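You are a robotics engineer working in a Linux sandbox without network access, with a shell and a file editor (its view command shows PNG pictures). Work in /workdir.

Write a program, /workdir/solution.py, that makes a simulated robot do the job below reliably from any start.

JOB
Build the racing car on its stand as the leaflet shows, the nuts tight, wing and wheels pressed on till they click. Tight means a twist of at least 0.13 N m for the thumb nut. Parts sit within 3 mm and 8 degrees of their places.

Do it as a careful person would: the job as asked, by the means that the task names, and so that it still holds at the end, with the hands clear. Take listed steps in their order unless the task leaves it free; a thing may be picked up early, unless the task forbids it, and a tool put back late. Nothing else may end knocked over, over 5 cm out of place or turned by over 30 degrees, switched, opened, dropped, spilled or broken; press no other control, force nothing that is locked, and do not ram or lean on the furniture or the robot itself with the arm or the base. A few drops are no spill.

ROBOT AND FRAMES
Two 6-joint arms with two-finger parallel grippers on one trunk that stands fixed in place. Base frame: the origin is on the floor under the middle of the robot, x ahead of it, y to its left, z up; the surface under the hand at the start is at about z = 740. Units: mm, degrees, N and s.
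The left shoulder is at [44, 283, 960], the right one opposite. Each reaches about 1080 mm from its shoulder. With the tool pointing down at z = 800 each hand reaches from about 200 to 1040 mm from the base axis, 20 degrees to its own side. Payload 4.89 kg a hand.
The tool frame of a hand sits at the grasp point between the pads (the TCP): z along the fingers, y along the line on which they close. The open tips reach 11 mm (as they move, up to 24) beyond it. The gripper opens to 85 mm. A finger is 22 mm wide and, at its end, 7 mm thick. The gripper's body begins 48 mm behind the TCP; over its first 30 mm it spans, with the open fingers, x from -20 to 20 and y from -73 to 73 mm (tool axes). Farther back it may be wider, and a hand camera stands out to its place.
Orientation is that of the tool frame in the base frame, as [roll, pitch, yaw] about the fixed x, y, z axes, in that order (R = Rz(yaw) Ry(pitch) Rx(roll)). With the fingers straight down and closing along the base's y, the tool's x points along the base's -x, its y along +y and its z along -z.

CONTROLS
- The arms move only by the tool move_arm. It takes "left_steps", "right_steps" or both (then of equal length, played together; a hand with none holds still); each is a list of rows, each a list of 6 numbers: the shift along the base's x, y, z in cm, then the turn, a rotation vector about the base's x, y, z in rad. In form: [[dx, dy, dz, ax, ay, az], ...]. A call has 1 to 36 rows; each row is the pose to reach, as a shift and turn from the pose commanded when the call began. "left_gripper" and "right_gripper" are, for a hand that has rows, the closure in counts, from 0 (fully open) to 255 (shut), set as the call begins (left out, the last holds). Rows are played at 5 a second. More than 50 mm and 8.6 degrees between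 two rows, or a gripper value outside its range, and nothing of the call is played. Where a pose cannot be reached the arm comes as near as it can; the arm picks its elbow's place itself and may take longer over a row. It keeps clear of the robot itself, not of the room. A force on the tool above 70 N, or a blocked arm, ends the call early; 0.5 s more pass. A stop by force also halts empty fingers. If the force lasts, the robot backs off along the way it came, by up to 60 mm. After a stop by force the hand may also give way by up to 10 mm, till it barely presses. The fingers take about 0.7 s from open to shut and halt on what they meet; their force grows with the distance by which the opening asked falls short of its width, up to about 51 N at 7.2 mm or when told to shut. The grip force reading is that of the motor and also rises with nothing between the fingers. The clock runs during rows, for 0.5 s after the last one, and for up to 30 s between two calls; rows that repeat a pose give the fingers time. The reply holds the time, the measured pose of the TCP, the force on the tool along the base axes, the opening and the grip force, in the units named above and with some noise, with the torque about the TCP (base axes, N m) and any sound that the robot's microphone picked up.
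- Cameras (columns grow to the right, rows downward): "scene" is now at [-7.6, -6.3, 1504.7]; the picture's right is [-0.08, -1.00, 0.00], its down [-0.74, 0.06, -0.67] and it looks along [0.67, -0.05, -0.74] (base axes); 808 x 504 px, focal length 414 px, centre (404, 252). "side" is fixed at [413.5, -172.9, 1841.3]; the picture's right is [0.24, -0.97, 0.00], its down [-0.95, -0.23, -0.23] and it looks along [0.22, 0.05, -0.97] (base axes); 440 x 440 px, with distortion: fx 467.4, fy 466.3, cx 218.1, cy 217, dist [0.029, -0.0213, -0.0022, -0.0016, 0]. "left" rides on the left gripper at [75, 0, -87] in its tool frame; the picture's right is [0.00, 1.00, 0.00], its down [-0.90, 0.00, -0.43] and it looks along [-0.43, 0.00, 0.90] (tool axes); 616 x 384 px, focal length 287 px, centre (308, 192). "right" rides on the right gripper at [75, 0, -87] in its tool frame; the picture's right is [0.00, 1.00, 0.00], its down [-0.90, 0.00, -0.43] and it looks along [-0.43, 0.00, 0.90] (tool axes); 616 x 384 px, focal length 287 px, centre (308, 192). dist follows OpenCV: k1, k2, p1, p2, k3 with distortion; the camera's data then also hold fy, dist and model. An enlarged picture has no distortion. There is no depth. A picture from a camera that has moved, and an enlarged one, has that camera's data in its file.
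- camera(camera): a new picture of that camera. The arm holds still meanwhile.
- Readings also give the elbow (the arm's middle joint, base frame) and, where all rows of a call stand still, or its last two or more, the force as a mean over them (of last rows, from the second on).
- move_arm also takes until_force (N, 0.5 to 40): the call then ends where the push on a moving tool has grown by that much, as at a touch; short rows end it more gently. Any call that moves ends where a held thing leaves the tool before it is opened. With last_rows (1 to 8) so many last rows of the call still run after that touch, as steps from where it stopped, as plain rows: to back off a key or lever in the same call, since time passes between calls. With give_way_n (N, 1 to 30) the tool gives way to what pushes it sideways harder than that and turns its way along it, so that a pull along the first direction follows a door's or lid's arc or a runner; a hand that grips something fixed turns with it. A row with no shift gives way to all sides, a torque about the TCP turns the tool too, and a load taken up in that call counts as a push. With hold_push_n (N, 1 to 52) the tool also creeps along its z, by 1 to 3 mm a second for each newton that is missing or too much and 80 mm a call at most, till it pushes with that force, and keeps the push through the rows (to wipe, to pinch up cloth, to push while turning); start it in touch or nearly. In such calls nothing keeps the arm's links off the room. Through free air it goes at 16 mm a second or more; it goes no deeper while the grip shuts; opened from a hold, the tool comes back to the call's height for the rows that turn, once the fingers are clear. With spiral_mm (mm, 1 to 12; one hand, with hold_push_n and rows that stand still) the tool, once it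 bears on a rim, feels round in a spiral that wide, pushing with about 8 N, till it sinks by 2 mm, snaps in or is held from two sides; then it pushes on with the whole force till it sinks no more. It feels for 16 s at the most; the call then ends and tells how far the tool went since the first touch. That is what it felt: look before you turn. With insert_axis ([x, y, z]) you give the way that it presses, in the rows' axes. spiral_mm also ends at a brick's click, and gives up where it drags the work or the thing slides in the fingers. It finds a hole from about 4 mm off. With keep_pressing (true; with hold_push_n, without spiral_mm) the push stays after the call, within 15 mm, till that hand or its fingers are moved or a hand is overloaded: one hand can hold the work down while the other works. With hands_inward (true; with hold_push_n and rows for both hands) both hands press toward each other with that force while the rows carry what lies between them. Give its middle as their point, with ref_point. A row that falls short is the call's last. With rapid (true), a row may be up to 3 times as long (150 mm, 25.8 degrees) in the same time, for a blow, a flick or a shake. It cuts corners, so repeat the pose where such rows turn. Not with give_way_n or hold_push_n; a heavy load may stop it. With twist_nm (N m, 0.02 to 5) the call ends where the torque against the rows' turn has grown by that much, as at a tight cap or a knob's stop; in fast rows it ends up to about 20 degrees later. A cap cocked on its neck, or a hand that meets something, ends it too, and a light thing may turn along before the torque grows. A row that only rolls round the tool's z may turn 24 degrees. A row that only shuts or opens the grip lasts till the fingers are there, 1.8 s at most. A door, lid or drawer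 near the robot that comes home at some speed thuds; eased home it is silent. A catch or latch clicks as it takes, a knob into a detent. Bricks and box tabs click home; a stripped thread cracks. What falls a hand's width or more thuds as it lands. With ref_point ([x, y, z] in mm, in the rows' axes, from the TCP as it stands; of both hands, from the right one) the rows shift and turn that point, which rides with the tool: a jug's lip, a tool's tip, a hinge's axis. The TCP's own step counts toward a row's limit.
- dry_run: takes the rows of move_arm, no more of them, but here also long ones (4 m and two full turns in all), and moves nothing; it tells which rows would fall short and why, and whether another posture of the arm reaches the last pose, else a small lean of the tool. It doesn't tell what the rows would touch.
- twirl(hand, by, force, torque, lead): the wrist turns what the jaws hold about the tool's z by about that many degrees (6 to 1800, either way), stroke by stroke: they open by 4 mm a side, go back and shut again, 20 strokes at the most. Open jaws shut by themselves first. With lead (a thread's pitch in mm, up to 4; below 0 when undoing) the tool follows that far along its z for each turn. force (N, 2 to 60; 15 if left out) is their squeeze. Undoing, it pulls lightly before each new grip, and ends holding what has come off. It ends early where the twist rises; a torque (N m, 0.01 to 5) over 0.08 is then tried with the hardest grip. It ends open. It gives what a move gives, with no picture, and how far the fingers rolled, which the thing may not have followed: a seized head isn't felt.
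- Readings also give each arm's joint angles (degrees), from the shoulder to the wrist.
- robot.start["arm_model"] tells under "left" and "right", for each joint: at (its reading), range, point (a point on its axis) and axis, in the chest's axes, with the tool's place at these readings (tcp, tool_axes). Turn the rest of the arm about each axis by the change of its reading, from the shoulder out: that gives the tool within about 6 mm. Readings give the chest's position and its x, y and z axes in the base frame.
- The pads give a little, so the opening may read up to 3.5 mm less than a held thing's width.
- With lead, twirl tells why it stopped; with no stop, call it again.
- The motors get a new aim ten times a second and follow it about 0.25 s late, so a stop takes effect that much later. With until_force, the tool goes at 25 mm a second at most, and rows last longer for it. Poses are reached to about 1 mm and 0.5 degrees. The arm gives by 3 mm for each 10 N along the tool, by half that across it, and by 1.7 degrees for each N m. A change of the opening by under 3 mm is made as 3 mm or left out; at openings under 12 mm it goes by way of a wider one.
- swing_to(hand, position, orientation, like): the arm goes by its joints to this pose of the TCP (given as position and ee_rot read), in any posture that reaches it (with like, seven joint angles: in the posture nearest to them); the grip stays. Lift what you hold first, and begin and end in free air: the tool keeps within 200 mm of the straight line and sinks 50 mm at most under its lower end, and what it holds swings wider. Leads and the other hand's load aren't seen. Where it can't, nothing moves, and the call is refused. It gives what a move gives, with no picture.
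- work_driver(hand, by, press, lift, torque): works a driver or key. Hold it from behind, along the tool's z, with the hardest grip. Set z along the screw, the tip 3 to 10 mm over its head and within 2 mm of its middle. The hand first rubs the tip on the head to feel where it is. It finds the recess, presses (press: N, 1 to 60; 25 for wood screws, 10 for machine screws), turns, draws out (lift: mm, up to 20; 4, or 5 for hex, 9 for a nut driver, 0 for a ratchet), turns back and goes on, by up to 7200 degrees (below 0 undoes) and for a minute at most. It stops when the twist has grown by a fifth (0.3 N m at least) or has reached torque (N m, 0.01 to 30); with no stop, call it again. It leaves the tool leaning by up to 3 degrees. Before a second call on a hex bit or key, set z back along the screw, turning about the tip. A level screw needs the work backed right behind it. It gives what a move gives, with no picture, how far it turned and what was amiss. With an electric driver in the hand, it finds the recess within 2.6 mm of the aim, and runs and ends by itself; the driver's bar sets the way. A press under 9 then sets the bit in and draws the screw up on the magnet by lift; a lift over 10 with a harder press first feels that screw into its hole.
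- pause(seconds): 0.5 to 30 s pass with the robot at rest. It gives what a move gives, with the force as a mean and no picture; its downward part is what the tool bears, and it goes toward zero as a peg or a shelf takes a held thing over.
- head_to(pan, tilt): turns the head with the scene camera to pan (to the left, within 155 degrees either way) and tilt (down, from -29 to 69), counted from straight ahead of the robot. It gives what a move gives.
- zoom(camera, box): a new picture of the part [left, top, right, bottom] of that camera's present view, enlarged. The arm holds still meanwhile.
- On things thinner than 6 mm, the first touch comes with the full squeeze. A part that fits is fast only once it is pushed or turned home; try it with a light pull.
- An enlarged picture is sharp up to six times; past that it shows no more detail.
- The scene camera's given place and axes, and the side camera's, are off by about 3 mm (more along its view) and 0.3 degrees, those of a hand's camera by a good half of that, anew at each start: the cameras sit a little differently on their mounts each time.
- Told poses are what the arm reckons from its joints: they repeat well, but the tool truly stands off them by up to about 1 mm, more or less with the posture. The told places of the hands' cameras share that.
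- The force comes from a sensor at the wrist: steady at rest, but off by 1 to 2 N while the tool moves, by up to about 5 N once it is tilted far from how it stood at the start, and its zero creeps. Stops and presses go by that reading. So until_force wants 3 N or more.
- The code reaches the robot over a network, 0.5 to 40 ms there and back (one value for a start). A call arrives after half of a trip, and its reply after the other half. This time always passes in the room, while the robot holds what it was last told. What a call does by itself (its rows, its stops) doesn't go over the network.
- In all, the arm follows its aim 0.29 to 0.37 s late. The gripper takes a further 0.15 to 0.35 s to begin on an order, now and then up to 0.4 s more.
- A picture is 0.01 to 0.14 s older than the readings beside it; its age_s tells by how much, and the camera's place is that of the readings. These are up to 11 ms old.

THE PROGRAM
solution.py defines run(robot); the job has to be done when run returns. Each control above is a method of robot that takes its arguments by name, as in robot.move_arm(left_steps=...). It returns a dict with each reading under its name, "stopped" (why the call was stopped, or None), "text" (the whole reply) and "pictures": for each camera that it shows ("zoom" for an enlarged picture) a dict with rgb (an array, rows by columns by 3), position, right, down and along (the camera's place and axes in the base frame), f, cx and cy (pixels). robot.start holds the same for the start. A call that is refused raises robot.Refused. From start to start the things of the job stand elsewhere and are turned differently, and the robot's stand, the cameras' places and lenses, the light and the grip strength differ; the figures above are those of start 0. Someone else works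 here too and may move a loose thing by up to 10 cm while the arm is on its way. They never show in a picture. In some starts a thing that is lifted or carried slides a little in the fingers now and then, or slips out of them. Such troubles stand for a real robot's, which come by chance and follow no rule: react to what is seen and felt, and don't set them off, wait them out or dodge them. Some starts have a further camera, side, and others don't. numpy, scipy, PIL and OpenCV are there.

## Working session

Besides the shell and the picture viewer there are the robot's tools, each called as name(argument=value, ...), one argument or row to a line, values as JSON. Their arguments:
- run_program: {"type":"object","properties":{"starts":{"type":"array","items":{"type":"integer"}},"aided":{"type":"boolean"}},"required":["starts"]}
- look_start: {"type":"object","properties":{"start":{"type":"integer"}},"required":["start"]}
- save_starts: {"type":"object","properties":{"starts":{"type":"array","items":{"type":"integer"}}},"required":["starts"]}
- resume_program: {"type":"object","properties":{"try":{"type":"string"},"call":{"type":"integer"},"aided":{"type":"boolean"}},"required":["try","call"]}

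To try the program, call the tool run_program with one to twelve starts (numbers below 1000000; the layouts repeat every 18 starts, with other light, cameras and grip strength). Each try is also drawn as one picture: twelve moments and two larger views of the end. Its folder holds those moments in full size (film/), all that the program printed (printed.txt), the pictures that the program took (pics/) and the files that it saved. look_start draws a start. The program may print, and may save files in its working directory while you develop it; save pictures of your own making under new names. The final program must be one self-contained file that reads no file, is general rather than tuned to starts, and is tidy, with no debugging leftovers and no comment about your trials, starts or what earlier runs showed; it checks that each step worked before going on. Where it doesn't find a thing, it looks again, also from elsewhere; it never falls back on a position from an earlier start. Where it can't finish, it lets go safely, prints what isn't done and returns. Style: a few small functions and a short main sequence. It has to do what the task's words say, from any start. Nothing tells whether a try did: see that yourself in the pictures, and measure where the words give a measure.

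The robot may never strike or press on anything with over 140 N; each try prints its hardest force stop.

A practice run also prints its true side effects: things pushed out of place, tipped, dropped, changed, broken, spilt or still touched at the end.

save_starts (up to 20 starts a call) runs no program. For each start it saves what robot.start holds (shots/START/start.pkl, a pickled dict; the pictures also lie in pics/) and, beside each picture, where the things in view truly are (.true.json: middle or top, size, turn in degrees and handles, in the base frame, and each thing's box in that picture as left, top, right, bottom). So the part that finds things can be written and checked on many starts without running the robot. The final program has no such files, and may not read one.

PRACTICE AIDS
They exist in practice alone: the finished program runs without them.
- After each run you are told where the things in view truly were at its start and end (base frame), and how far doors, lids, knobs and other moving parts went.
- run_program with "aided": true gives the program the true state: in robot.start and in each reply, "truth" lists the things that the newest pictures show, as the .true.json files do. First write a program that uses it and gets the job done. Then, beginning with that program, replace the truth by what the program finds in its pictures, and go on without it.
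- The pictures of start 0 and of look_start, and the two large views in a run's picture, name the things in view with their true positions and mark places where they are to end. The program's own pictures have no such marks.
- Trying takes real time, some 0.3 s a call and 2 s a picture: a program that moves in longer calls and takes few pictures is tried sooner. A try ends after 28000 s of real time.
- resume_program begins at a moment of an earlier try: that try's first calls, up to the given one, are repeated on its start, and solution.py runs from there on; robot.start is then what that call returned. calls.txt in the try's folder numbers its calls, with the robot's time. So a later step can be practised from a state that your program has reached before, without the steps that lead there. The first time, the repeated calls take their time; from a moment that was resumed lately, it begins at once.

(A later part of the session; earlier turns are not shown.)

```bash
cd /workdir; cat src/d_motion.py; cat src/f_bench.py
```

```text
# ---------------------------------------------------------------- the arms

DOWN = turn("y", 180)


class Trouble(Exception):
    """A step did not go as planned."""


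class Hopeless(Exception):
    """The job cannot be finished."""


def posture(sign, tool):
    """The centres of the wrist's housings and its roll angle at a pose of the tool, or None out of reach."""
    shoulder, wrist = np.array([60, 420 * sign, 960]), apply(tool, (0, 0, -242))
    way = wrist - shoulder
    if np.hypot(*way[:2]) < 220:
        return None
    swing = np.arctan2(way[1], way[0]) + sign * np.arcsin(134 / np.hypot(*way[:2]))
    across = np.array([-np.sin(swing), np.cos(swing), 0])
    x, y, z = tool[:3, 2]
    link = np.array([-z * across[1], z * across[0], x * across[1] - y * across[0]])
    housing = wrist - 100 * unit(link)
    forearm = housing + 134 * sign * across
    roll = np.degrees(np.arctan2(link @ tool[:3, 1], -link @ tool[:3, 0]))
    if np.linalg.norm(link) < 0.45 or abs(roll) > 171 or not 230 < np.linalg.norm(forearm - shoulder) < 800:
        return None
    return np.array([wrist, housing, forearm]), roll


def straight(sign, start, goal, step):
    """Poses on the line to the goal, with the wrist rolling the way that its range allows; None if neither does."""
    relative = Rotation.from_matrix(start[:3, :3].T @ goal[:3, :3])
    quat = relative.as_quat(canonical=True)
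    twist = 2 * np.arctan2(quat[2], quat[3])
    swing = (relative * Rotation.from_rotvec((0, 0, -twist))).as_rotvec()
    move = goal[:3, 3] - start[:3, 3]
    for roll in (twist, twist - np.copysign(2 * np.pi, twist)):
        count = int(max(np.linalg.norm(move) / step, np.hypot(np.linalg.norm(swing), roll) / 0.14)) + 1
        poses = [shift(*move * k) @ start @ nudge([0, 0, 0, *swing * k]) @ nudge([0, 0, 0, 0, 0, roll * k])
                 for k in np.arange(1, count + 1) / count]
        if abs(roll) < 0.2:
            return poses
        before, *postures = (posture(sign, pose) for pose in (start, *poses))
        if all(postures) and np.abs(np.diff([p[1] for p in [before or postures[0], *postures]])).max() < 90:
            return poses
    return None


def play(robot, paths, opening=None, **options):
    """Moves hands through poses that lie a row apart; returns the last reply."""
    for first in range(0, max(map(len, paths.values())), 36):
        for hand, poses in paths.items():
            steps = [gap(hand.aim, pose) for pose in poses[first:first + 36]]
            options[hand.side + "_steps"] = [np.r_[move / 10, spin].tolist() for move, spin in steps]
            if opening is not None:
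                options[hand.side + "_gripper"] = int(round(255 * np.clip(1 - opening / WIDEST, 0, 1)))
        reply = robot.move_arm(**options)
        for hand, poses in paths.items():
            hand.aim = poses[first:first + 36][-1]
            hand.read(reply)
        if reply["stopped"]:
            break
    return reply


class Hand:
    """One arm with its gripper and camera.

    `aim` is the commanded pose of the tool and `pose` the measured one. While it has a `load`, `hold` is the tool's
    pose in the frame of that thing. From among things, `way_out` is the free pose to draw back to.
    """

    def __init__(self, robot, side):
        self.robot, self.side, self.sign = robot, side, 1 if side == "left" else -1
        self.camera, self.mount = Camera(robot, side), CAMERA
        self.load = self.hold = self.width = self.way_out = self.idle_force = None
        self.clicked = False
        self.read(robot.start)
        self.aim = self.pose

    def read(self, reply):
        self.pose = shift(*reply[self.side + "_position"]) @ turn("xyz", reply[self.side + "_ee_rot"])
        self.opening = reply[self.side + "_opening"]
        self.force = np.array(reply.get(self.side + "_mean force", reply[self.side + "_contact_force"]))
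        self.clicked |= any(sound in str(reply.get("heard")) for sound in ("snap", "click"))
        if reply.get("stopped"):
            self.aim = self.pose

    def holds(self):
        return self.width - min(7, self.width / 2) < self.opening < self.width + 3

    def check_load(self, reply):
        if self.load and ("left the tool" in (reply["stopped"] or "") or not self.holds()):
            raise Trouble(f"the {self.load.kind.name} slipped out of the fingers")

    def follow(self, poses, opening=None):
        """Moves through poses in free air, and corrects the last one if need be."""
        for _ in range(2):
            reply = play(self.robot, {self: poses + poses[-1:]}, opening)
            self.check_load(reply)
            distance, angle = apart(self.pose, poses[-1])
            if reply["stopped"] or distance > 3 and np.linalg.norm(self.force) > 9:
                raise Trouble(f"the {self.side} arm met something")
            if distance < 3 and angle < 2:
                return
            self.aim = self.pose
            poses = self.line(poses[-1], 10)
        raise Trouble(f"the {self.side} arm did not arrive")

    def line(self, goal, step):
        poses = straight(self.sign, self.aim, goal, step)
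        if poses is None:
            raise Trouble(f"the {self.side} arm cannot reach that far")
        return poses

    def move(self, goal, step=20):
        self.follow(self.line(goal, step))

    def feel(self, goal, force, step):
        """Moves gently to the goal; returns whether it touched something on the way."""
        start, way = self.aim, unit(gap(self.aim, goal)[0])
        reply = play(self.robot, {self: self.line(goal, step)}, until_force=force)
        self.check_load(reply)
        if "on the row's line" in (reply["stopped"] or ""):
            self.aim = shift(*way * (way @ gap(start, self.pose)[0])) @ start
        return bool(reply["stopped"])

    def bring(self, goal, way):
        """Lines the load up with a pose near by, as seen along a way.

        The tool goes in steps of about a millimetre; what is left over is made up for by a slight tilt.
        """
        self.move(goal @ self.hold, 5)
        for _ in range(3):
            here = self.carried().pose
            miss = np.cross(way, np.cross(gap(here, goal)[0], way))
            steps, axis = np.where(np.abs(miss) > 0.8, miss, 0), self.pose[:3, 2]
            lever = axis @ gap(self.pose, here)[0]
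            tilt = np.cross(axis, miss - steps) / lever
            if not steps.any() and np.linalg.norm(tilt) < max(0.2 / lever, 0.005):
                return
            self.move(shift(*steps) @ self.aim @ nudge([0, 0, 0, *tilt @ self.aim[:3, :3]]))

    def grip(self, opening):
        play(self.robot, {self: [self.aim] * 5}, opening)

    def draw_back(self):
        if self.way_out is not None:
            self.move(self.way_out)
            self.way_out = None

    def look(self, *frames):
        """Lets the arm settle and takes a view for each frame of points, a whole picture for None."""
        self.read(self.robot.pause(seconds=0.5))
        if max(apart(self.aim, self.pose)) > 1.2:
            self.aim = self.pose
        return [self.camera.snap(self.pose @ self.mount, points) for points in frames]

    def calibrate(self):
        """Finds how the camera sits on its mount from where it sees the finger tips."""
        sights = []
        for opening in (12, 40, 85):
            self.grip(opening)
            view, = self.look(apply(self.pose, np.vstack([pads(85).corners, pads(12).corners])))
            sights.append((view, pads(self.opening), self.pose, False))
        self.mount = self.mount @ align(sights, self.pose, (0,) * 6, (2, 2, 3, 0.12, 0.15, 0.15))[1]

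    def carried(self):
        return Thing(self.load.kind, self.pose @ inverse(self.hold))

    def shapes(self):
        carried = [(self.load.kind.model, self.carried().pose)] if self.load else []
        return [(gripper(round(self.opening)), self.pose), *carried]


# ---------------------------------------------------------------- the bench and the ways over it

class Bench:
    """All that is known of the work place."""

    def __init__(self, robot):
        self.robot, self.head = robot, Camera(robot, "scene")
        self.hands = Hand(robot, "left"), Hand(robot, "right")
        self.eye = None                     # the pose of the head's camera
        self.car = self.stand = None        # the chassis, and its pose when it is in its place
        self.fixtures = []                  # models and poses of what stays where it is
        self.loose, self.refuted = [], []   # parts on the table; sightings that were wrong
        self.fitted = []                    # kinds and seats of the parts on the car
        self.handled = set()                # the kinds of which a part may have tumbled
        self.tried = []                     # kinds and hands of the attempts that have gone wrong
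        self.failed = []                    # poses of a tool at which a grasp has failed
        self.lenience = 0.0                 # by how much a sighting may fall short, once a search has found nothing

    def other(self, hand):
        return self.hands[hand is self.hands[0]]

    def place(self, kind, seat):
        return (self.stand if kind is chassis else self.car.pose) @ seat

    def leave(self, thing):
        """Notes that a thing has left a hand; it has to be looked at again before it is taken."""
        thing.sure = False
        if thing is not self.car:
            self.loose.append(thing)

    def misplaced(self, slack, angle):
        """Whether the car has slid along its stand by more than the slack, or has left its bed between the cheeks."""
        along, *across = (inverse(self.stand) @ self.car.pose)[:3, 3]
        return abs(along) > slack or np.linalg.norm(across) > 2 or apart(self.stand, self.car.pose)[1] > angle

    def strapped(self):
        """Whether the car can be lifted by its strap."""
        return [kind for kind, _ in self.fitted].count(nut) == nut.count

    def occupied(self, seat):
        return any(apart(seat, taken)[0] < 1 for _, taken in self.fitted)

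    def shapes(self, without=None):
        """The models and poses of everything but the hands, what they hold, and one thing."""
        held = [without, *(hand.load for hand in self.hands)]
        things = [thing for thing in (self.car, *self.loose) if thing and thing not in held]
        return (self.fixtures + [(thing.kind.model, thing.pose) for thing in things]
                + [shape for thing in self.loose for shape in thing.holder()]
                + [(kind.model, self.car.pose @ seat) for kind, seat in self.fitted])

    def blockers(self, without=None):
        """What may hide a thing from a camera."""
        shapes = [shape for shape in self.shapes(without) if shape[0] not in (RACK, BLOCK)]
        return shapes + [shape for hand in self.hands for shape in hand.shapes()]

    def obstacles(self, hand, without=None):
        """What a hand must keep clear of. The other hand counts if it is at work; otherwise it makes room."""
        other = self.other(hand)
        busy = other.load or other.way_out is not None
        return self.shapes(without) + ([*other.shapes(), (BULK, other.pose)] if busy else [])

    def missing(self, kind):
        known = [thing.kind for thing in (*self.loose, *(hand.load for hand in self.hands)) if thing]
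        return kind.count - (known + [fitted for fitted, _ in self.fitted]).count(kind)


def moving_shapes(tool, opening, carried=None):
    """The models and poses of a hand; `carried` is the model of its load and the tool's pose in that model's frame."""
    load = [(carried[0], tool @ inverse(carried[1]))] if carried else []
    return [(gripper(round(opening)), tool), (BULK, tool), *load]


def free(hand, tool, opening, obstacles, margin, carried=None):
    """Whether a hand can be at a pose."""
    joints, moving = posture(hand.sign, tool), moving_shapes(tool, opening, carried)
    if joints is None or joints[0][:, 2].min() < TABLE + 75:
        return False
    if min(apply(pose, model.corners)[:, 2].min() for model, pose in moving[:2]) < TABLE + 1.2:
        return False
    for model, pose in obstacles:
        if any(collide(*shape, model, pose, margin) for shape in moving):
            return False
        if model.reach > 55 and model.distance(apply(inverse(pose), joints[0])).min() < 62:
            return False
    return True


def free_line(hand, start, goal, opening, obstacles, margin, carried=None):
    poses = straight(hand.sign, start, goal, 10 + 2 * margin)
    return poses is not None and all(free(hand, pose, opening, obstacles, margin, carried) for pose in poses)


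def strain(hand, tool):
    """How awkward a pose is for an arm; upright, near and with the wrist in mid range is easiest."""
    joints = posture(hand.sign, tool) if tool[2, 2] < -0.45 else None
    stretch = np.linalg.norm(joints[0][2, :2] - (60, 420 * hand.sign)) if joints else 0
    if stretch < 230:
        return np.inf
    return np.degrees(np.arccos(min(-tool[2, 2], 1))) + 0.03 * abs(joints[1]) + 0.03 * stretch


def route(bench, hand, goal, opening):
    """Poses that lead up, across and down to the goal, clear of everything."""
    carried = (hand.load.kind.model, hand.hold) if hand.load else None
    width = hand.opening if hand.load else opening
    # A part that has just fallen cannot be where the hand is.
    guessed = next((thing for thing in bench.loose if not thing.sure and collide(
        thing.kind.model, thing.pose, gripper(round(width)), hand.aim, 2)), None)
    obstacles = bench.obstacles(hand, guessed)

    def raised(tool, height):
        lowest = min(apply(pose, model.corners)[:, 2].min() for model, pose in moving_shapes(tool, 0, carried))
        return shift(z=max(0, TABLE + height - lowest)) @ tool

    near, far = ([shift(x, y * hand.sign) @ pose for x, y in ((-20, 150), (-20, -150), (-200, 0))]
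                 for pose in (hand.aim, goal))
    detours = [], *zip(far), [shift(520, 150 * hand.sign, TABLE + 330) @ DOWN], *product(near, far)
    for detour, height in product(detours, (70, 105, 140, 180, 230, 300)):
        corners = [hand.aim, *(raised(pose, height) for pose in (hand.aim, *detour, goal)), goal]
        legs = list(zip(corners, corners[1:], [1, *[12] * (len(detour) + 1), 1]))
        legs = [leg for leg in legs if max(apart(*leg[:2])) > 0.01]
        if all(free_line(hand, start, end, width, obstacles, margin, carried) for start, end, margin in legs):
            return [pose for start, end, _ in legs for pose in straight(hand.sign, start, end, 45) + [end]] or [goal]
    raise Trouble(f"the {hand.side} arm finds no free way")


def park(bench, hand):
    """Takes an idle hand out of the other's way and out of the head's view."""
    home = shift(400, 520 * hand.sign, TABLE + 360) @ DOWN
    if not hand.load and hand.way_out is None and apart(hand.aim, home)[0] > 20:
        hand.follow(route(bench, hand, home, hand.opening))


def travel(bench, hand, goal, opening=None):
    park(bench, bench.other(hand))
    hand.draw_back()
    if opening is not None and opening < hand.opening - 3:
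        hand.grip(opening)
    hand.follow(route(bench, hand, goal, max(hand.opening, opening or 0)), opening)


@dataclass
class Grasp:
    """A way to take a thing and to put it down again."""
    hand: Hand
    hold: np.ndarray        # the tool's pose in the thing's frame
    width: float
    tool: np.ndarray        # the tool's pose as it grips
    way_out: np.ndarray     # its pose before and after that
    goal: np.ndarray        # the thing's pose at the end


def way_out(hand, tool, opening, obstacles, carried=None):
    """A free pose that lies a straight move away from a pose among things, or None."""
    level = unit(tool[:3, 2] * (-1, -1, 0))
    for way in (UP, -tool[:3, 2], level + 0.12 * UP)[:1 if tool[2, 2] < -0.99 else 3]:
        goal = shift(*55 * way) @ tool
        if strain(hand, goal) < np.inf and free_line(hand, tool, goal, opening, obstacles, 1.5, carried):
            return goal
    return None


def outward(kind, pose, distance):
    """The pose of a part that stands this far out of its place."""
    return pose @ shift(*-distance * np.array(kind.inward))


def suits_seat(kind, hold):
    """Whether a part can be fitted in this hold.

    No finger may lie across its way, a nut must turn with the wrist, and the wing must not hide the car.
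    """
    return not (abs(hold[:3, 1] @ kind.inward) > 0.5 or kind is nut and np.abs(hold[:2, 2:]).max() > 0.01
                or kind is wing and (hold @ CAMERA)[0, 3] > 30)


def arrival(hand, kind, hold, width, goal, obstacles, seated):
    """The goal, turned as suits the arm, if a part so held can be brought there and let go; otherwise None."""
    for pose in sorted((goal @ twin for twin in kind.twins), key=lambda pose: strain(hand, pose @ hold)):
        end, hover = pose @ hold, shift(z=30) @ pose @ hold
        if strain(hand, end) == np.inf or seated and not suits_seat(kind, hold):
            break
        if seated:
            end = outward(kind, pose, 0 if kind.snaps else kind.short) @ hold
            hover = outward(kind, pose, kind.travel + 12) @ hold
        if (abs(end[2, 1]) < 0.55 and free(hand, end, width + 4, obstacles, 1.4)
                and way_out(hand, end, width + 4, obstacles) is not None
                and free_line(hand, hover, shift(z=30) @ hover, width, obstacles, 1.5, (kind.model, hold))):
            return pose
    return None


def grips_on(bench, thing, hands, indices):
    """The ways to put holds on a thing, the easiest first: the cost, the hand, the hold's index and the tool's pose."""
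    kind, options = thing.kind, []
    for hand, index, twin in product(hands, indices, kind.twins):
        hold, _, poorness = kind.holds[index]
        tool = thing.pose @ twin @ hold
        failures = bench.tried.count((kind, hand)) + 3 * sum(
            np.linalg.norm(tool - other) < 5 and abs(tool[:3, 1] @ other[:3, 1]) > 0.9 for other in bench.failed)
        options.append((poorness + strain(hand, tool) + 25 * failures, hand, index, tool))
    return sorted((option for option in options if option[0] < np.inf), key=lambda option: option[0])


def departure(hand, thing, index, tool, obstacles):
    """The way out with a thing from a pose at which it is gripped, or None if there is no room to take it so."""
    model, (hold, width, _) = thing.kind.model, thing.kind.holds[index]
    if not (free(hand, tool, width + 8, obstacles, 2) and free(hand, tool, width, [], 0)):
        return None
    # A thing lifts freely off what it stands in or leans against.
    untouched = [shape for shape in obstacles if not collide(model, thing.pose, *shape, 2)]
    return way_out(hand, tool, width + 8, untouched, (model, hold))


def plan_grasp(bench, thing, goals, hands, seated=False):
    """The easiest grasp with which a thing gets to the first of the goals that can be had, or None."""
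    kind, options = thing.kind, grips_on(bench, thing, hands, range(len(thing.kind.holds)))
    obstacles = {hand: bench.obstacles(hand, thing) for hand in hands}

    @cache
    def exit_pose(rank):
        _, hand, index, tool = options[rank]
        return departure(hand, thing, index, tool, obstacles[hand])

    for wish in goals:
        best, least, endings = None, np.inf, {}
        for rank, (cost, hand, index, tool) in enumerate(options):
            hold, width, _ = kind.holds[index]
            if cost + 20 >= least or not seated and exit_pose(rank) is None:
                continue
            if (hand, index) not in endings:
                endings[hand, index] = arrival(hand, kind, hold, width, wish, obstacles[hand], seated)
            goal = endings[hand, index]
            if goal is not None and cost + strain(hand, goal @ hold) < least and exit_pose(rank) is not None:
                best, least = Grasp(hand, hold, width, tool, exit_pose(rank), goal), cost + strain(hand, goal @ hold)
        if best:
            return best
    return None


def offers(bench, thing, hand, point, wanted):
    """Different grasps with which a hand leans to its own side and shows a thing at a point for the wanted hold."""
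    kind, obstacles, offered = thing.kind, bench.shapes(thing), []
    for _, _, index, tool in grips_on(bench, thing, [hand], range(len(kind.holds))):
        hold, width, _ = kind.holds[index]
        if any(np.less(apart(tool, earlier), (6, 20)).all() for earlier in offered):
            continue
        if (exit_pose := departure(hand, thing, index, tool, obstacles)) is not None:
            offered.append(tool)
            for lean in (45, 60):
                ways = [turn("zx", (roll, -lean * hand.sign)) @ DOWN @ inverse(hold) for roll in range(0, 360, 15)]
                way = min(ways, key=lambda way: min((way @ twin @ wanted)[2, 2] for twin in kind.twins))
                goal = shift(*point - apply(way, kind.model.middle)) @ way
                if strain(hand, goal @ hold) < np.inf and free(hand, goal @ hold, width, obstacles, 12):
                    yield Grasp(hand, hold, width, tool, exit_pose, goal)


def plan_handover(bench, thing, goal, hand, point):
    """The grasps with which the other hand takes a tumbled thing and this one takes it over for its seat, or None."""
    kind, obstacles = thing.kind, bench.shapes(thing)
    endings = {index: pose for index, (hold, width, poorness) in enumerate(kind.holds)
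               if poorness < 23 and (pose := arrival(hand, kind, hold, width, goal, obstacles, True)) is not None}
    if not endings:
        return None
    best = min(endings, key=lambda index: kind.holds[index][2] + strain(hand, endings[index] @ kind.holds[index][0]))
    for first in islice(offers(bench, thing, bench.other(hand), point, kind.holds[best][0]), 30):
        offered = first.goal @ first.hold
        giver = moving_shapes(offered, first.width + 8)
        for _, _, index, tool in grips_on(bench, Thing(kind, first.goal), [hand], endings):
            hold, width, _ = kind.holds[index]
            if not free(hand, tool, width + 8, giver, 4):
                continue
            way_in = way_out(hand, tool, width + 8, [*obstacles, *giver, (kind.model, first.goal)])
            taker = moving_shapes(tool, width, (kind.model, inverse(first.goal) @ tool))
            if way_in is not None and way_out(first.hand, offered, first.width + 4, taker) is not None:
                return first, Grasp(hand, hold, width, tool, way_in, endings[index])
    return None


def plan_drag(bench, thing):
    """A hand, poses for its shut fingers on the way to a thing and just over it, and a shift into the open; or None."""
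    model, shapes = thing.kind.model, bench.shapes(thing)

    def room(move, margins):
        return sum(not any(collide(model, move @ thing.pose, *shape, margin) for shape in shapes) for margin in margins)

    moves = [shift(*apply(turn("z", yaw), (45, 0, 0))) for yaw in range(0, 360, 20)]
    moves = [move for move in moves if all(room(shift(*share * move[:3, 3]), [-2]) for share in (0.1, 0.3, 0.6))]
    moves = sorted(moves, key=lambda move: -room(move, range(0, 60, 4)))[:4]
    for lean, move, yaw, roll in product((0, 20, 40, 55), moves, range(0, 360, 30), range(0, 360, 90)):
        tool = shift(*thing.middle) @ turn("zyz", (roll, lean, yaw)) @ DOWN @ shift(z=-tip(0))
        hand = min(bench.hands, key=lambda hand: strain(hand, tool))
        while collide(gripper(0), tool, model, thing.pose, 3):
            tool = shift(z=1) @ tool
        if strain(hand, tool) < np.inf and free_line(hand, shift(z=-3) @ tool, move @ tool, 0, shapes, 2):
            ways = [way_out(hand, pose, 0, shapes) for pose in (tool, move @ tool)]
            if all(way is not None for way in ways):
                return hand, ways[0], tool, move
    return None


def viewpoint(bench, thing, earlier=()):
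    """The hand and the pose of its tool from which a thing shows best, well to the side of the earlier views."""
    model, options = thing.kind.model, []
    points, shapes = apply(thing.pose, model.points[::len(model.points) // 40 + 1]), bench.shapes(thing)
    hands = [hand for hand in bench.hands if not hand.load and hand.way_out is None]
    for yaw, lean in product(range(0, 360, 30), (10, -5, -20, -35)):
        tool = turn("yz", (lean, yaw)) @ DOWN
        along = (tool @ CAMERA)[:3, 2]
        eye = thing.middle - along * (190 + model.reach)
        tool = shift(*eye - (tool @ CAMERA)[:3, 3]) @ tool
        hidden = np.any([shape.hides(apply(inverse(pose), eye), apply(inverse(pose), points)) for shape, pose in shapes
                         if shape not in (RACK, BLOCK)], axis=0)
        # Which way round a thing lies is told by its top, or by either face of a wheel.
        facing = abs(along @ thing.pose[:3, 1]) if thing.kind is wheel else max(-along @ thing.pose[:3, 2], 0)
        same = any(view.pose[:3, 2] @ along > 0.85 for view in earlier)
        cost = 150 * (hidden.mean() + max(0, 0.45 - facing) + same)
        options += [(cost + strain(hand, tool) + 0.05 * apart(hand.aim, tool)[1] + 0.02 * apart(hand.aim, tool)[0],
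                     hand, tool) for hand in hands]
    for cost, hand, tool in sorted(options, key=lambda option: option[0]):
        if cost < np.inf and free_line(hand, shift(z=40) @ tool, tool, WIDEST, bench.obstacles(hand), 12):
            with suppress(Trouble):
                route(bench, hand, tool, WIDEST)
                return hand, tool
    raise Trouble(f"no hand can get a look at the {thing.kind.name}")
```

```bash
cd /workdir; for d in runs/057_start114 runs/057_start115 runs/054_start102 runs/054_start101 runs/025_start21; do echo == $d; grep -a 'JUMP\|SEAT wheel\|SEAT bumper\|  bump' $d/log.txt | cut -c1-130 | head -24; done
```

```text
== runs/057_start114
[669 1419s]   bump 312 0.91 [ 0.01 -0.05  0.68]
[669 1419s] SEAT bumper True 3 0.87 [-0.  -0.  -0.6 -0.3  0.   0.7] 
[702 1481s] SEAT wheel True 3 0.59 [-0.2 -0.7 -1.   0.3 -3.  -0.2] 
== runs/057_start115
[381 905s]   bump 396 0.77 [0.29 0.74 0.53]
[381 905s] SEAT bumper True 3 0.72 [ 0.4  0.6 -0.2 -0.1 -0.5  0.5] 
[509 1072s] SEAT wheel True 3 0.59 [-0.2 -0.7 -1.3  0.5 -2.9 -0.3] 
[540 1126s] SEAT wheel True 3 0.54 [ 0.2 -1.  -0.9  0.   2.5  0.3] 
[579 1190s]   bump 261 0.37 [-2.02  1.52  0.3 ]
[579 1190s] SEAT wheel True 3 0.55 [-0.2 -0.7 -1.3  0.6 -1.7 -0.2] 
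[614 1248s]   bump 277 0.12 [ 2.48  0.27 -1.41]
[614 1248s] SEAT wheel True 3 0.48 [ 0.2 -0.5 -1.6  0.1  3.5  0.3] 
[638 1287s]   bump 484 0.46 [-0.48  0.12  0.23]
[644 1295s] SEAT bumper False 10 0.46 [-2.2  0.3  5.2  0.5 -1.2  0.5] 
== runs/054_start102
[848 1944s]   bump 396 0.82 [0.05 0.06 0.6 ]
[848 1944s] SEAT bumper True 3 0.80 [-0.  -0.  -0.2  0.  -0.   0.6] true-est [ 1.1 -0.1 -1.1] yaw -89.0 tilt 0
[932 2098s] SEAT wheel True 3 0.66 [ 0.  -1.5 -0.5 -0.6 -0.6 -0. ] true-est [-0.3 -2.3 -0.9] yaw 0.0 tilt 90
[1017 2220s] JUMP [638.0, 56.0, 795.0] [762.0, 60.0, 811.0]
[1026 2230s] SEAT wheel True 3 0.52 [ 0.2 -0.3 -2.   0.   3.3  0.4] true-est [-0.   1.8 -0.6] yaw 179.0 tilt 90
[1135 2455s]   bump 208 0.31 [ 1.05  0.74 -0.79]
[1135 2455s] SEAT wheel True 3 0.60 [-0.  -1.6 -0.6 -0.7 -0.4 -0.1] true-est [ 0.3 -1.4 -1.2] yaw -1.0 tilt 90
[1183 2532s]   bump 244 0.25 [-1.64 -0.29 -0.01]
[1183 2532s] SEAT wheel True 3 0.47 [ 0.1 -0.3 -1.8 -0.1  0.8  0.2] true-est [-0.4  1.3 -0.6] yaw -180.0 tilt 90
== runs/054_start101
[705 1671s]   bump 394 0.89 [ 0.14 -0.23  0.59]
[705 1671s] SEAT bumper True 3 0.82 [-0.1  0.1  0.1 -0.1 -0.1  0.6] true-est [ 0.6  0.5 -0.3] yaw -89.0 tilt 180
[821 1931s] SEAT wheel True 3 0.57 [-0.2 -0.5 -1.3  0.4 -2.6 -0.1] true-est [-0.1 -1.1 -0.1] yaw -180.0 tilt 90
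[921 2171s] JUMP [587.0, -94.0, 794.0] [711.0, -90.0, 810.0]
[927 2177s] SEAT wheel True 3 0.52 [ 0.2 -0.7 -1.6 -0.1  2.   0.2] true-est [-0.3  1.8 -0. ] yaw 0.0 tilt 90
[1166 2827s]   bump 216 0.85 [-0.27  0.07 -0.08]
[1173 2835s]   bump 237 0.84 [-0.13 -0.01 -0.18]
[1209 2890s]   bump 313 0.84 [-0.38 -0.17  0.13]
[1209 2890s] SEAT wheel True 3 0.67 [ 0.  -1.3 -1.1 -1.3  0.1 -0. ] true-est [ 0.6 -0.7  0.3] yaw 1.0 tilt 90
== runs/025_start21
[404 881s] SEAT bumper True 3 0.73 [-0.1  0.2 -0.4 -0.1 -0.4  0.9] true-est [ 0.3 -1.  -1.2] yaw -89.0 tilt 0
[452 950s] SEAT wheel True 3 0.58 [-0.1 -0.6 -1.3  0.5 -1.9 -0.1] true-est [-0.1 -2.3 -0.7] yaw 179.0 tilt 90
[509 1029s] SEAT wheel True 3 0.52 [ 0.1 -0.9 -1.1  0.5  0.3  0.4] true-est [ 0.   1.9 -0.5] yaw 0.0 tilt 90
[559 1103s] SEAT wheel True 3 0.56 [-0.2 -0.7 -1.1  0.6 -2.6 -0.2] true-est [-0.2 -1.6 -0.8] yaw -180.0 tilt 90
[603 1166s] SEAT wheel True 3 0.51 [ 0.1 -0.5 -1.8  0.3  2.3  0.1] true-est [ 0.4  1.3 -0.5] yaw 1.0 tilt 90
```

```bash
cd /workdir; cat src/g_finding.py; cat dev/xbump.py; cat dev/build.py
```

```text
# ---------------------------------------------------------------- finding things

def find_car(bench):
    """Finds the chassis with the head's camera, sets both hands' cameras up over it and measures it."""
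    for hand in bench.hands:
        park(bench, hand)
    told = bench.head.first
    bench.eye = shift(*told["position"])
    bench.eye[:3, :3] = Rotation.from_matrix(np.c_[told["right"], told["down"], told["along"]]).as_matrix()
    scene = bench.head.snap(bench.eye)
    rests = [(np.eye(4), 360)]
    sightings = [recognise([scene], CHASSIS, "dark", (x, y, TABLE), rests, 50)
                 for x, y, _ in colour_spots(scene, "dark", 50, 90, 10)]
    for _, seed in ranked(sightings)[:3]:
        poses = [pose for hand in bench.hands if (pose := meet_car(bench, hand, seed)) is not None]
        if len(poses) == 2:
            break
    else:
        raise Trouble("the chassis was not found")
    bench.stand, bench.car = poses[1], Thing(chassis, poses[1], True)
    seen = measure([scene], CHASSIS, bench.stand, (5, 5, 0, 0, 0, 0.3))[0]
    bench.eye = scene.pose = bench.stand @ inverse(seen) @ bench.eye
    leaflet = likeness(scene.behind([(CHASSIS, bench.stand)]), LEAFLET, "white", [bench.stand], 150)[0][1]
    leaflet = bench.stand @ shift(y=(inverse(bench.stand) @ leaflet)[1, 3])
    bench.fixtures = [(STAND, bench.stand), (LEAFLET, measure([scene], LEAFLET, leaflet, (0, 15, 0, 0, 0, 0))[0])]


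def meet_car(bench, hand, seed):
    """The pose of the chassis as a hand sees it near the seed, or None."""
    travel(bench, hand, shift(*seed[:2, 3] - (20, 0), TABLE + 220) @ DOWN, WIDEST)
    view, = hand.look(None)
    hand.calibrate()
    view, = hand.look(None)
    view = view.behind(hand.shapes())
    score, pose = recognise([view], CHASSIS, "dark", seed[:3, 3], [(np.eye(4), 360)], 50)
    pose = measure([view], CHASSIS, pose, (2, 2, 1, 0, 0, 1))[0]
    return pose if score > 0.45 else None


def head_views(bench):
    """Enlarged views from the head of all the table round the stand."""
    for hand in bench.hands:
        park(bench, hand)
    tiles = [[(x + dx, y + dy, 20) for dx in (-190, 190) for dy in (-250, 250)]
             for x in (-160, 140) for y in (-190, 190)]
    return [bench.head.snap(bench.eye, apply(bench.stand, tile)) for tile in tiles]


def clashes(bench, thing, pose, depth):
    """Whether a thing at this pose would lie deeper than this inside something else."""
    return any(collide(thing.kind.model, pose, model, where, -6 if model in (STAND, LEAFLET, CHASSIS) else -depth)
               or model.reach < 80 and apart(pose, where)[0] < 8
               for model, where in bench.shapes(thing) if model not in (RACK, BLOCK))


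def needed(bench, thing):
    """The score from which a sighting counts; what lies far out may well belong to other work."""
    return thing.kind.plain - bench.lenience + max(0, np.abs(thing.middle - bench.stand[:3, 3]).max() - 370) / 600


def spot(bench, views, kind, rests):
    """Adds the best sightings of a kind to the loose things, as far as some are missing."""
    sightings, blockers = [], bench.blockers()
    height, size = apply(rests[0][0], kind.model.middle)[2], int(np.clip(kind.model.reach, 24, 45))
    underside = kind.model.solids[0].colour if len(rests) > 1 else None
    for view, colour in product((view.behind(blockers) for view in views), {kind.colour, underside} - {None}):
        sightings += [recognise([view], kind.model, kind.colour, (x, y, TABLE), rests, 0.5 * kind.model.reach + 6)
                      for x, y, _ in colour_spots(view, colour, height, size, kind.count + 4)]
    for surplus, pose in ranked((score - 0.8 * needed(bench, Thing(kind, pose)), pose) for score, pose in sightings):
        thing = Thing(kind, pose)
        wrong = any(other.kind is kind and np.linalg.norm(other.middle - thing.middle) < 20 for other in bench.refuted)
        if surplus > 0 and bench.missing(kind) and not (wrong or clashes(bench, thing, pose, 2)):
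            bench.loose.append(thing)


def look_at(bench, thing, earlier=()):
    """A close view of a thing from the best side that has not been tried."""
    hand, tool = viewpoint(bench, thing, earlier)
    travel(bench, hand, tool, WIDEST)
    view, = hand.look(around(thing.middle, 1.3 * thing.kind.model.reach + 30))
    return view.behind(bench.blockers(thing))


def two_looks(bench, thing):
    first = look_at(bench, thing)
    return first, look_at(bench, thing, [first])


def look_closer(bench, thing, views):
    """Settles how a thing that has been moved lies: a chassis may lean, and a box on its side hide its marks."""
    if thing is bench.car:
        sight_chassis(thing, views)
    for _ in range(3):
        thing.pose = way_round(views, thing.kind.model, thing.pose)
        top = thing.pose[:3, 2]
        if len(thing.kind.model.bodies) > 1 or top[2] < -0.7 or any(view.pose[:3, 2] @ top < -0.35 for view in views):
            return
        views = [*views, look_at(bench, thing, views)]


def confirm(bench, thing):
    """Has a hand measure a loose thing, and forgets it if it is not there.

    A thing that may have tumbled, or that is hard to make out, is looked at from more than one side.
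    """
    kind, handled = thing.kind, thing.kind in bench.handled
    looks, rests = (kind.model, kind.colour), kind.rests if handled else kind.rests[:1]
    views, matches = [look_at(bench, thing)] if handled else [], []
    slack, least = 110 if kind is chassis else 25 + 0.3 * kind.model.reach, needed(bench, thing)
    while len(views) < 3 and (not matches or 0.2 < matches[0][0] < least + 0.1):
        views.insert(0, look_at(bench, thing, views))
        latest = views[:1 + handled]
        matches = ranked([*matches, recognise(latest, *looks, (*thing.middle[:2], TABLE), rests, slack),
                          verdict(latest, *looks, thing.pose)])
    if handled and kind is not chassis and matches[0][0] < least + 0.1:
        score, pose = recognise_askew(views[:2], *looks, thing.pose, slack)
        if not clashes(bench, thing, pose, 5) and Thing(kind, pose).bottom > TABLE - 3:
            matches = ranked([*matches, (score - 0.05, pose)])
    if matches[0][0] > least:
        thing.pose, thing.sure = matches[0][1], True
        if handled:
            look_closer(bench, thing, views)
    elif thing is bench.car:
        raise Trouble("the chassis cannot be found")
    else:
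        bench.loose.remove(thing)
        bench.refuted.append(thing)


def inspect(bench):
    """Has a hand look at each thing whose pose is in doubt."""
    while doubtful := [thing for thing in (bench.car, *bench.loose) if not thing.sure]:
        confirm(bench, max(doubtful, key=lambda thing: (thing.kind is aerial, -thing.middle[1])))


def take_stock(bench, views):
    """Looks for all that is missing in these views; returns whether everything is accounted for."""
    for tumbled in (False, True):
        for _ in range(3):
            for kind in KINDS:
                if bench.missing(kind) and (kind in bench.handled or not tumbled):
                    spot(bench, views, kind, kind.rests[1:] if tumbled else kind.rests[:1])
            refuted = len(bench.refuted)
            inspect(bench)
            if len(bench.refuted) == refuted:
                break
    return not any(map(bench.missing, KINDS))


def sweep(bench):
    """Whole views from the hands, one after the other, that take in the table round the stand."""
    for (x, y, yaw), side in product(((-30, 170, -90), (-260, 80, 0), (60, 300, 0), (-200, 300, 0)), BOTH):
        hand = bench.hands[side < 0]
        tool = shift(*bench.stand[:2, 3] + (x, y * side), TABLE + 200) @ turn("z", yaw * side) @ DOWN
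        if not hand.load and free(hand, tool, WIDEST, bench.obstacles(hand), 15):
            travel(bench, hand, tool, WIDEST)
            yield hand.look(None)


def survey(bench, most=None):
    """Looks from one place after another until everything is accounted for; returns whether it is."""
    bench.refuted.clear()
    return any(take_stock(bench, views) for views in chain([head_views(bench)], islice(sweep(bench), most)))


def search_car(bench, kind):
    """Looks from two sides for a part that may have fallen on the car."""
    views = []
    while len(views) < 2 and bench.missing(kind):
        views.append(look_at(bench, bench.car, views))
        alike = [shape for shape in views[-1].blockers if any(solid.colour == kind.colour for solid in shape[0].solids)]
        for point in colour_spots(views[-1].behind(alike), kind.colour, 60, 30, 6):
            if bench.missing(kind) and (np.abs(apply(inverse(bench.car.pose), point)[:2]) < (160, 80)).all():
                bench.loose.append(Thing(kind, shift(*point - kind.model.middle)))
                inspect(bench)


def search(bench, kind):
    """The loose things of a kind; any that is missing is looked for in all ways to lie, on the table and the car."""
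    inspect(bench)
    for lenience in (0, 0.06, 0.12):
        if bench.missing(kind):
            bench.lenience = max(bench.lenience, lenience)
            bench.handled.add(kind)
            survey(bench, 0)
            search_car(bench, kind)
        if bench.missing(kind):
            survey(bench)
        if things := [thing for thing in bench.loose if thing.kind is kind]:
            return things
    raise Hopeless(f"the {kind.name} cannot be found")


def sight_load(hand, views):
    """Measures how the hand holds its load: much as it was taken, unless a slide along the fingers fits better."""
    views, pivot = [view.behind(hand.shapes()) for view in views], hand.pose @ shift(z=tip(hand.width) - 5)
    model, known, slack = hand.load.kind.model, hand.carried().pose, (0.4, 0.4, 1, 0.3, 2, 0.3)
    pose, share = measure(views, model, known, (0.8, 0.4, 0.3, 0.3, 1, 0.3), pivot)
    for slide, spread, doubt in ((2.5, slack, 0.003), (5, slack, 0.03), (-2.5, slack, 0.03),
                                 (0, (4, 0.5, 4, 0.5, 6, 0.5), 0.1)):
        slid, better = measure(views, model, shift(*slide * pivot[:3, 2]) @ known, spread, pivot)
        if better > share + doubt and apart(inverse(slid) @ pivot, inverse(pose) @ pivot)[0] > 1.6:
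            pose, share = slid, better
    hand.hold = inverse(pose) @ hand.pose
    return share


def sight_chassis(car, views):
    """Measures the chassis, which may have slid along its stand or have ridden up on a cheek.

    The fewer edges show, the better either has to fit to be believed.
    """
    pose = level = shift(*car.pose[:3, 3]) @ turn("z", heading(car.pose))
    doubt, share = 8 / (1 + sum(len(view.visible(CHASSIS, level)) for view in views)), 0
    for slide in sorted(range(-40, 41, 5), key=abs):
        if abs(slide) <= 10 or share < 0.4:
            slid, better = measure(views, CHASSIS, level @ shift(slide), (2, 1, 0.7, 0.1, 0.1, 0.8))
            if better > share + doubt * bool(slide):
                pose, share = slid, better
    tilted, better = measure(views, CHASSIS, pose, (1, 1, 1.5, 2, 2, 0.7))
    if better > share + doubt + 0.015 and apart(tilted, pose)[1] > 0.9:
        pose, share = tilted, better
    car.sure = share > 0.3
    if not car.sure:
        raise Trouble("the car is not where it should be")
    car.pose = pose


def sight_car(bench, hand, *frames):
    """Measures the chassis anew, and the hand's load; returns the views."""
    views = [view.behind(bench.blockers()) for view in hand.look(*frames)]
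    if hand.load is not bench.car:
        sight_chassis(bench.car, views)
    if hand.load:
        sight_load(hand, views)
    return views


def free_spots(bench, kind, ways, most):
    """Poses in which a thing can be left on bare table: so many for each of these ways to lie, the handiest first."""
    view = bench.head.snap(bench.eye).behind(bench.blockers())
    wood = view.from_above(coloured(view.rgb, "wood"), TABLE_GRID) > 0.5
    # The table's front face looks like more table top.
    wood = cv2.medianBlur(np.uint8(wood & np.roll(wood, 12, axis=1)), 5)
    room = 3 * cv2.distanceTransform(wood, cv2.DIST_L2, 5)
    shapes, margin = bench.shapes() + [(CHASSIS, bench.stand)], 20 if kind is chassis else 32
    places = sorted(product(range(-380, 40, 20), range(-320, 321, 20)), key=lambda p: np.hypot(p[0] + 150, 0.8 * p[1]))

    def roomy(pose):
        cells = np.int32((apply(pose, kind.model.points)[:, :2] - TABLE_GRID[0, 0, :2]) / 3)
        cells = np.clip(cells, 0, np.array(room.shape[::-1]) - 1)
        return (room[cells[:, 1], cells[:, 0]].min() > margin - 8
                and not any(collide(kind.model, pose, *shape, margin) for shape in shapes))

    for way in ways:
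        poses = (shift(*bench.stand[:2, 3] + place, TABLE) @ turn("z", yaw) @ way
                 for place, yaw in product(places, (0, 90, -90, 180, 45, -45, 135, -135)))
        yield from islice(filter(roomy, poses), most)

# ---- experiment: the bumper alone
def _run(robot):
    bench = Bench(robot); persist(bench, find_car); persist(bench, lambda b: survey(b, 0))
    if not [t for t in bench.loose if t.kind is bumper]: return
    persist(bench, fit, *STEPS[10])
_hook('let_go', lambda r, b, t, bench, hand: _p('RELEASE', [(t['name'][-6:], t['centre'], t['tilt']) for n in (-3, -2, -1) for t in _S.log[n][2]['truth'] if t['name'] in ('car chassis', 'front bumper')]))
"""build.py [final | RUN CALL | -] [extra files]: concatenates src/*.py into solution.py (practice build unless 'final')"""
import sys, glob
args = sys.argv[1:] or ['-']
text = ''.join(open(f).read() for f in sorted(glob.glob('/workdir/src/?_*.py')))
if args[0] != 'final':
    wrap = open('/workdir/dev/wrap.py').read()
    if args[0] != '-':
        wrap = wrap.replace('STATE = None', f'STATE = ({args[0]!r}, {int(args[1])})'); args = args[1:]
    text += wrap + ''.join(open(f).read() for f in args[1:])
open('/workdir/solution.py', 'w').write(text); compile(text, 's', 'exec'); print('built', sys.argv[1:])
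```

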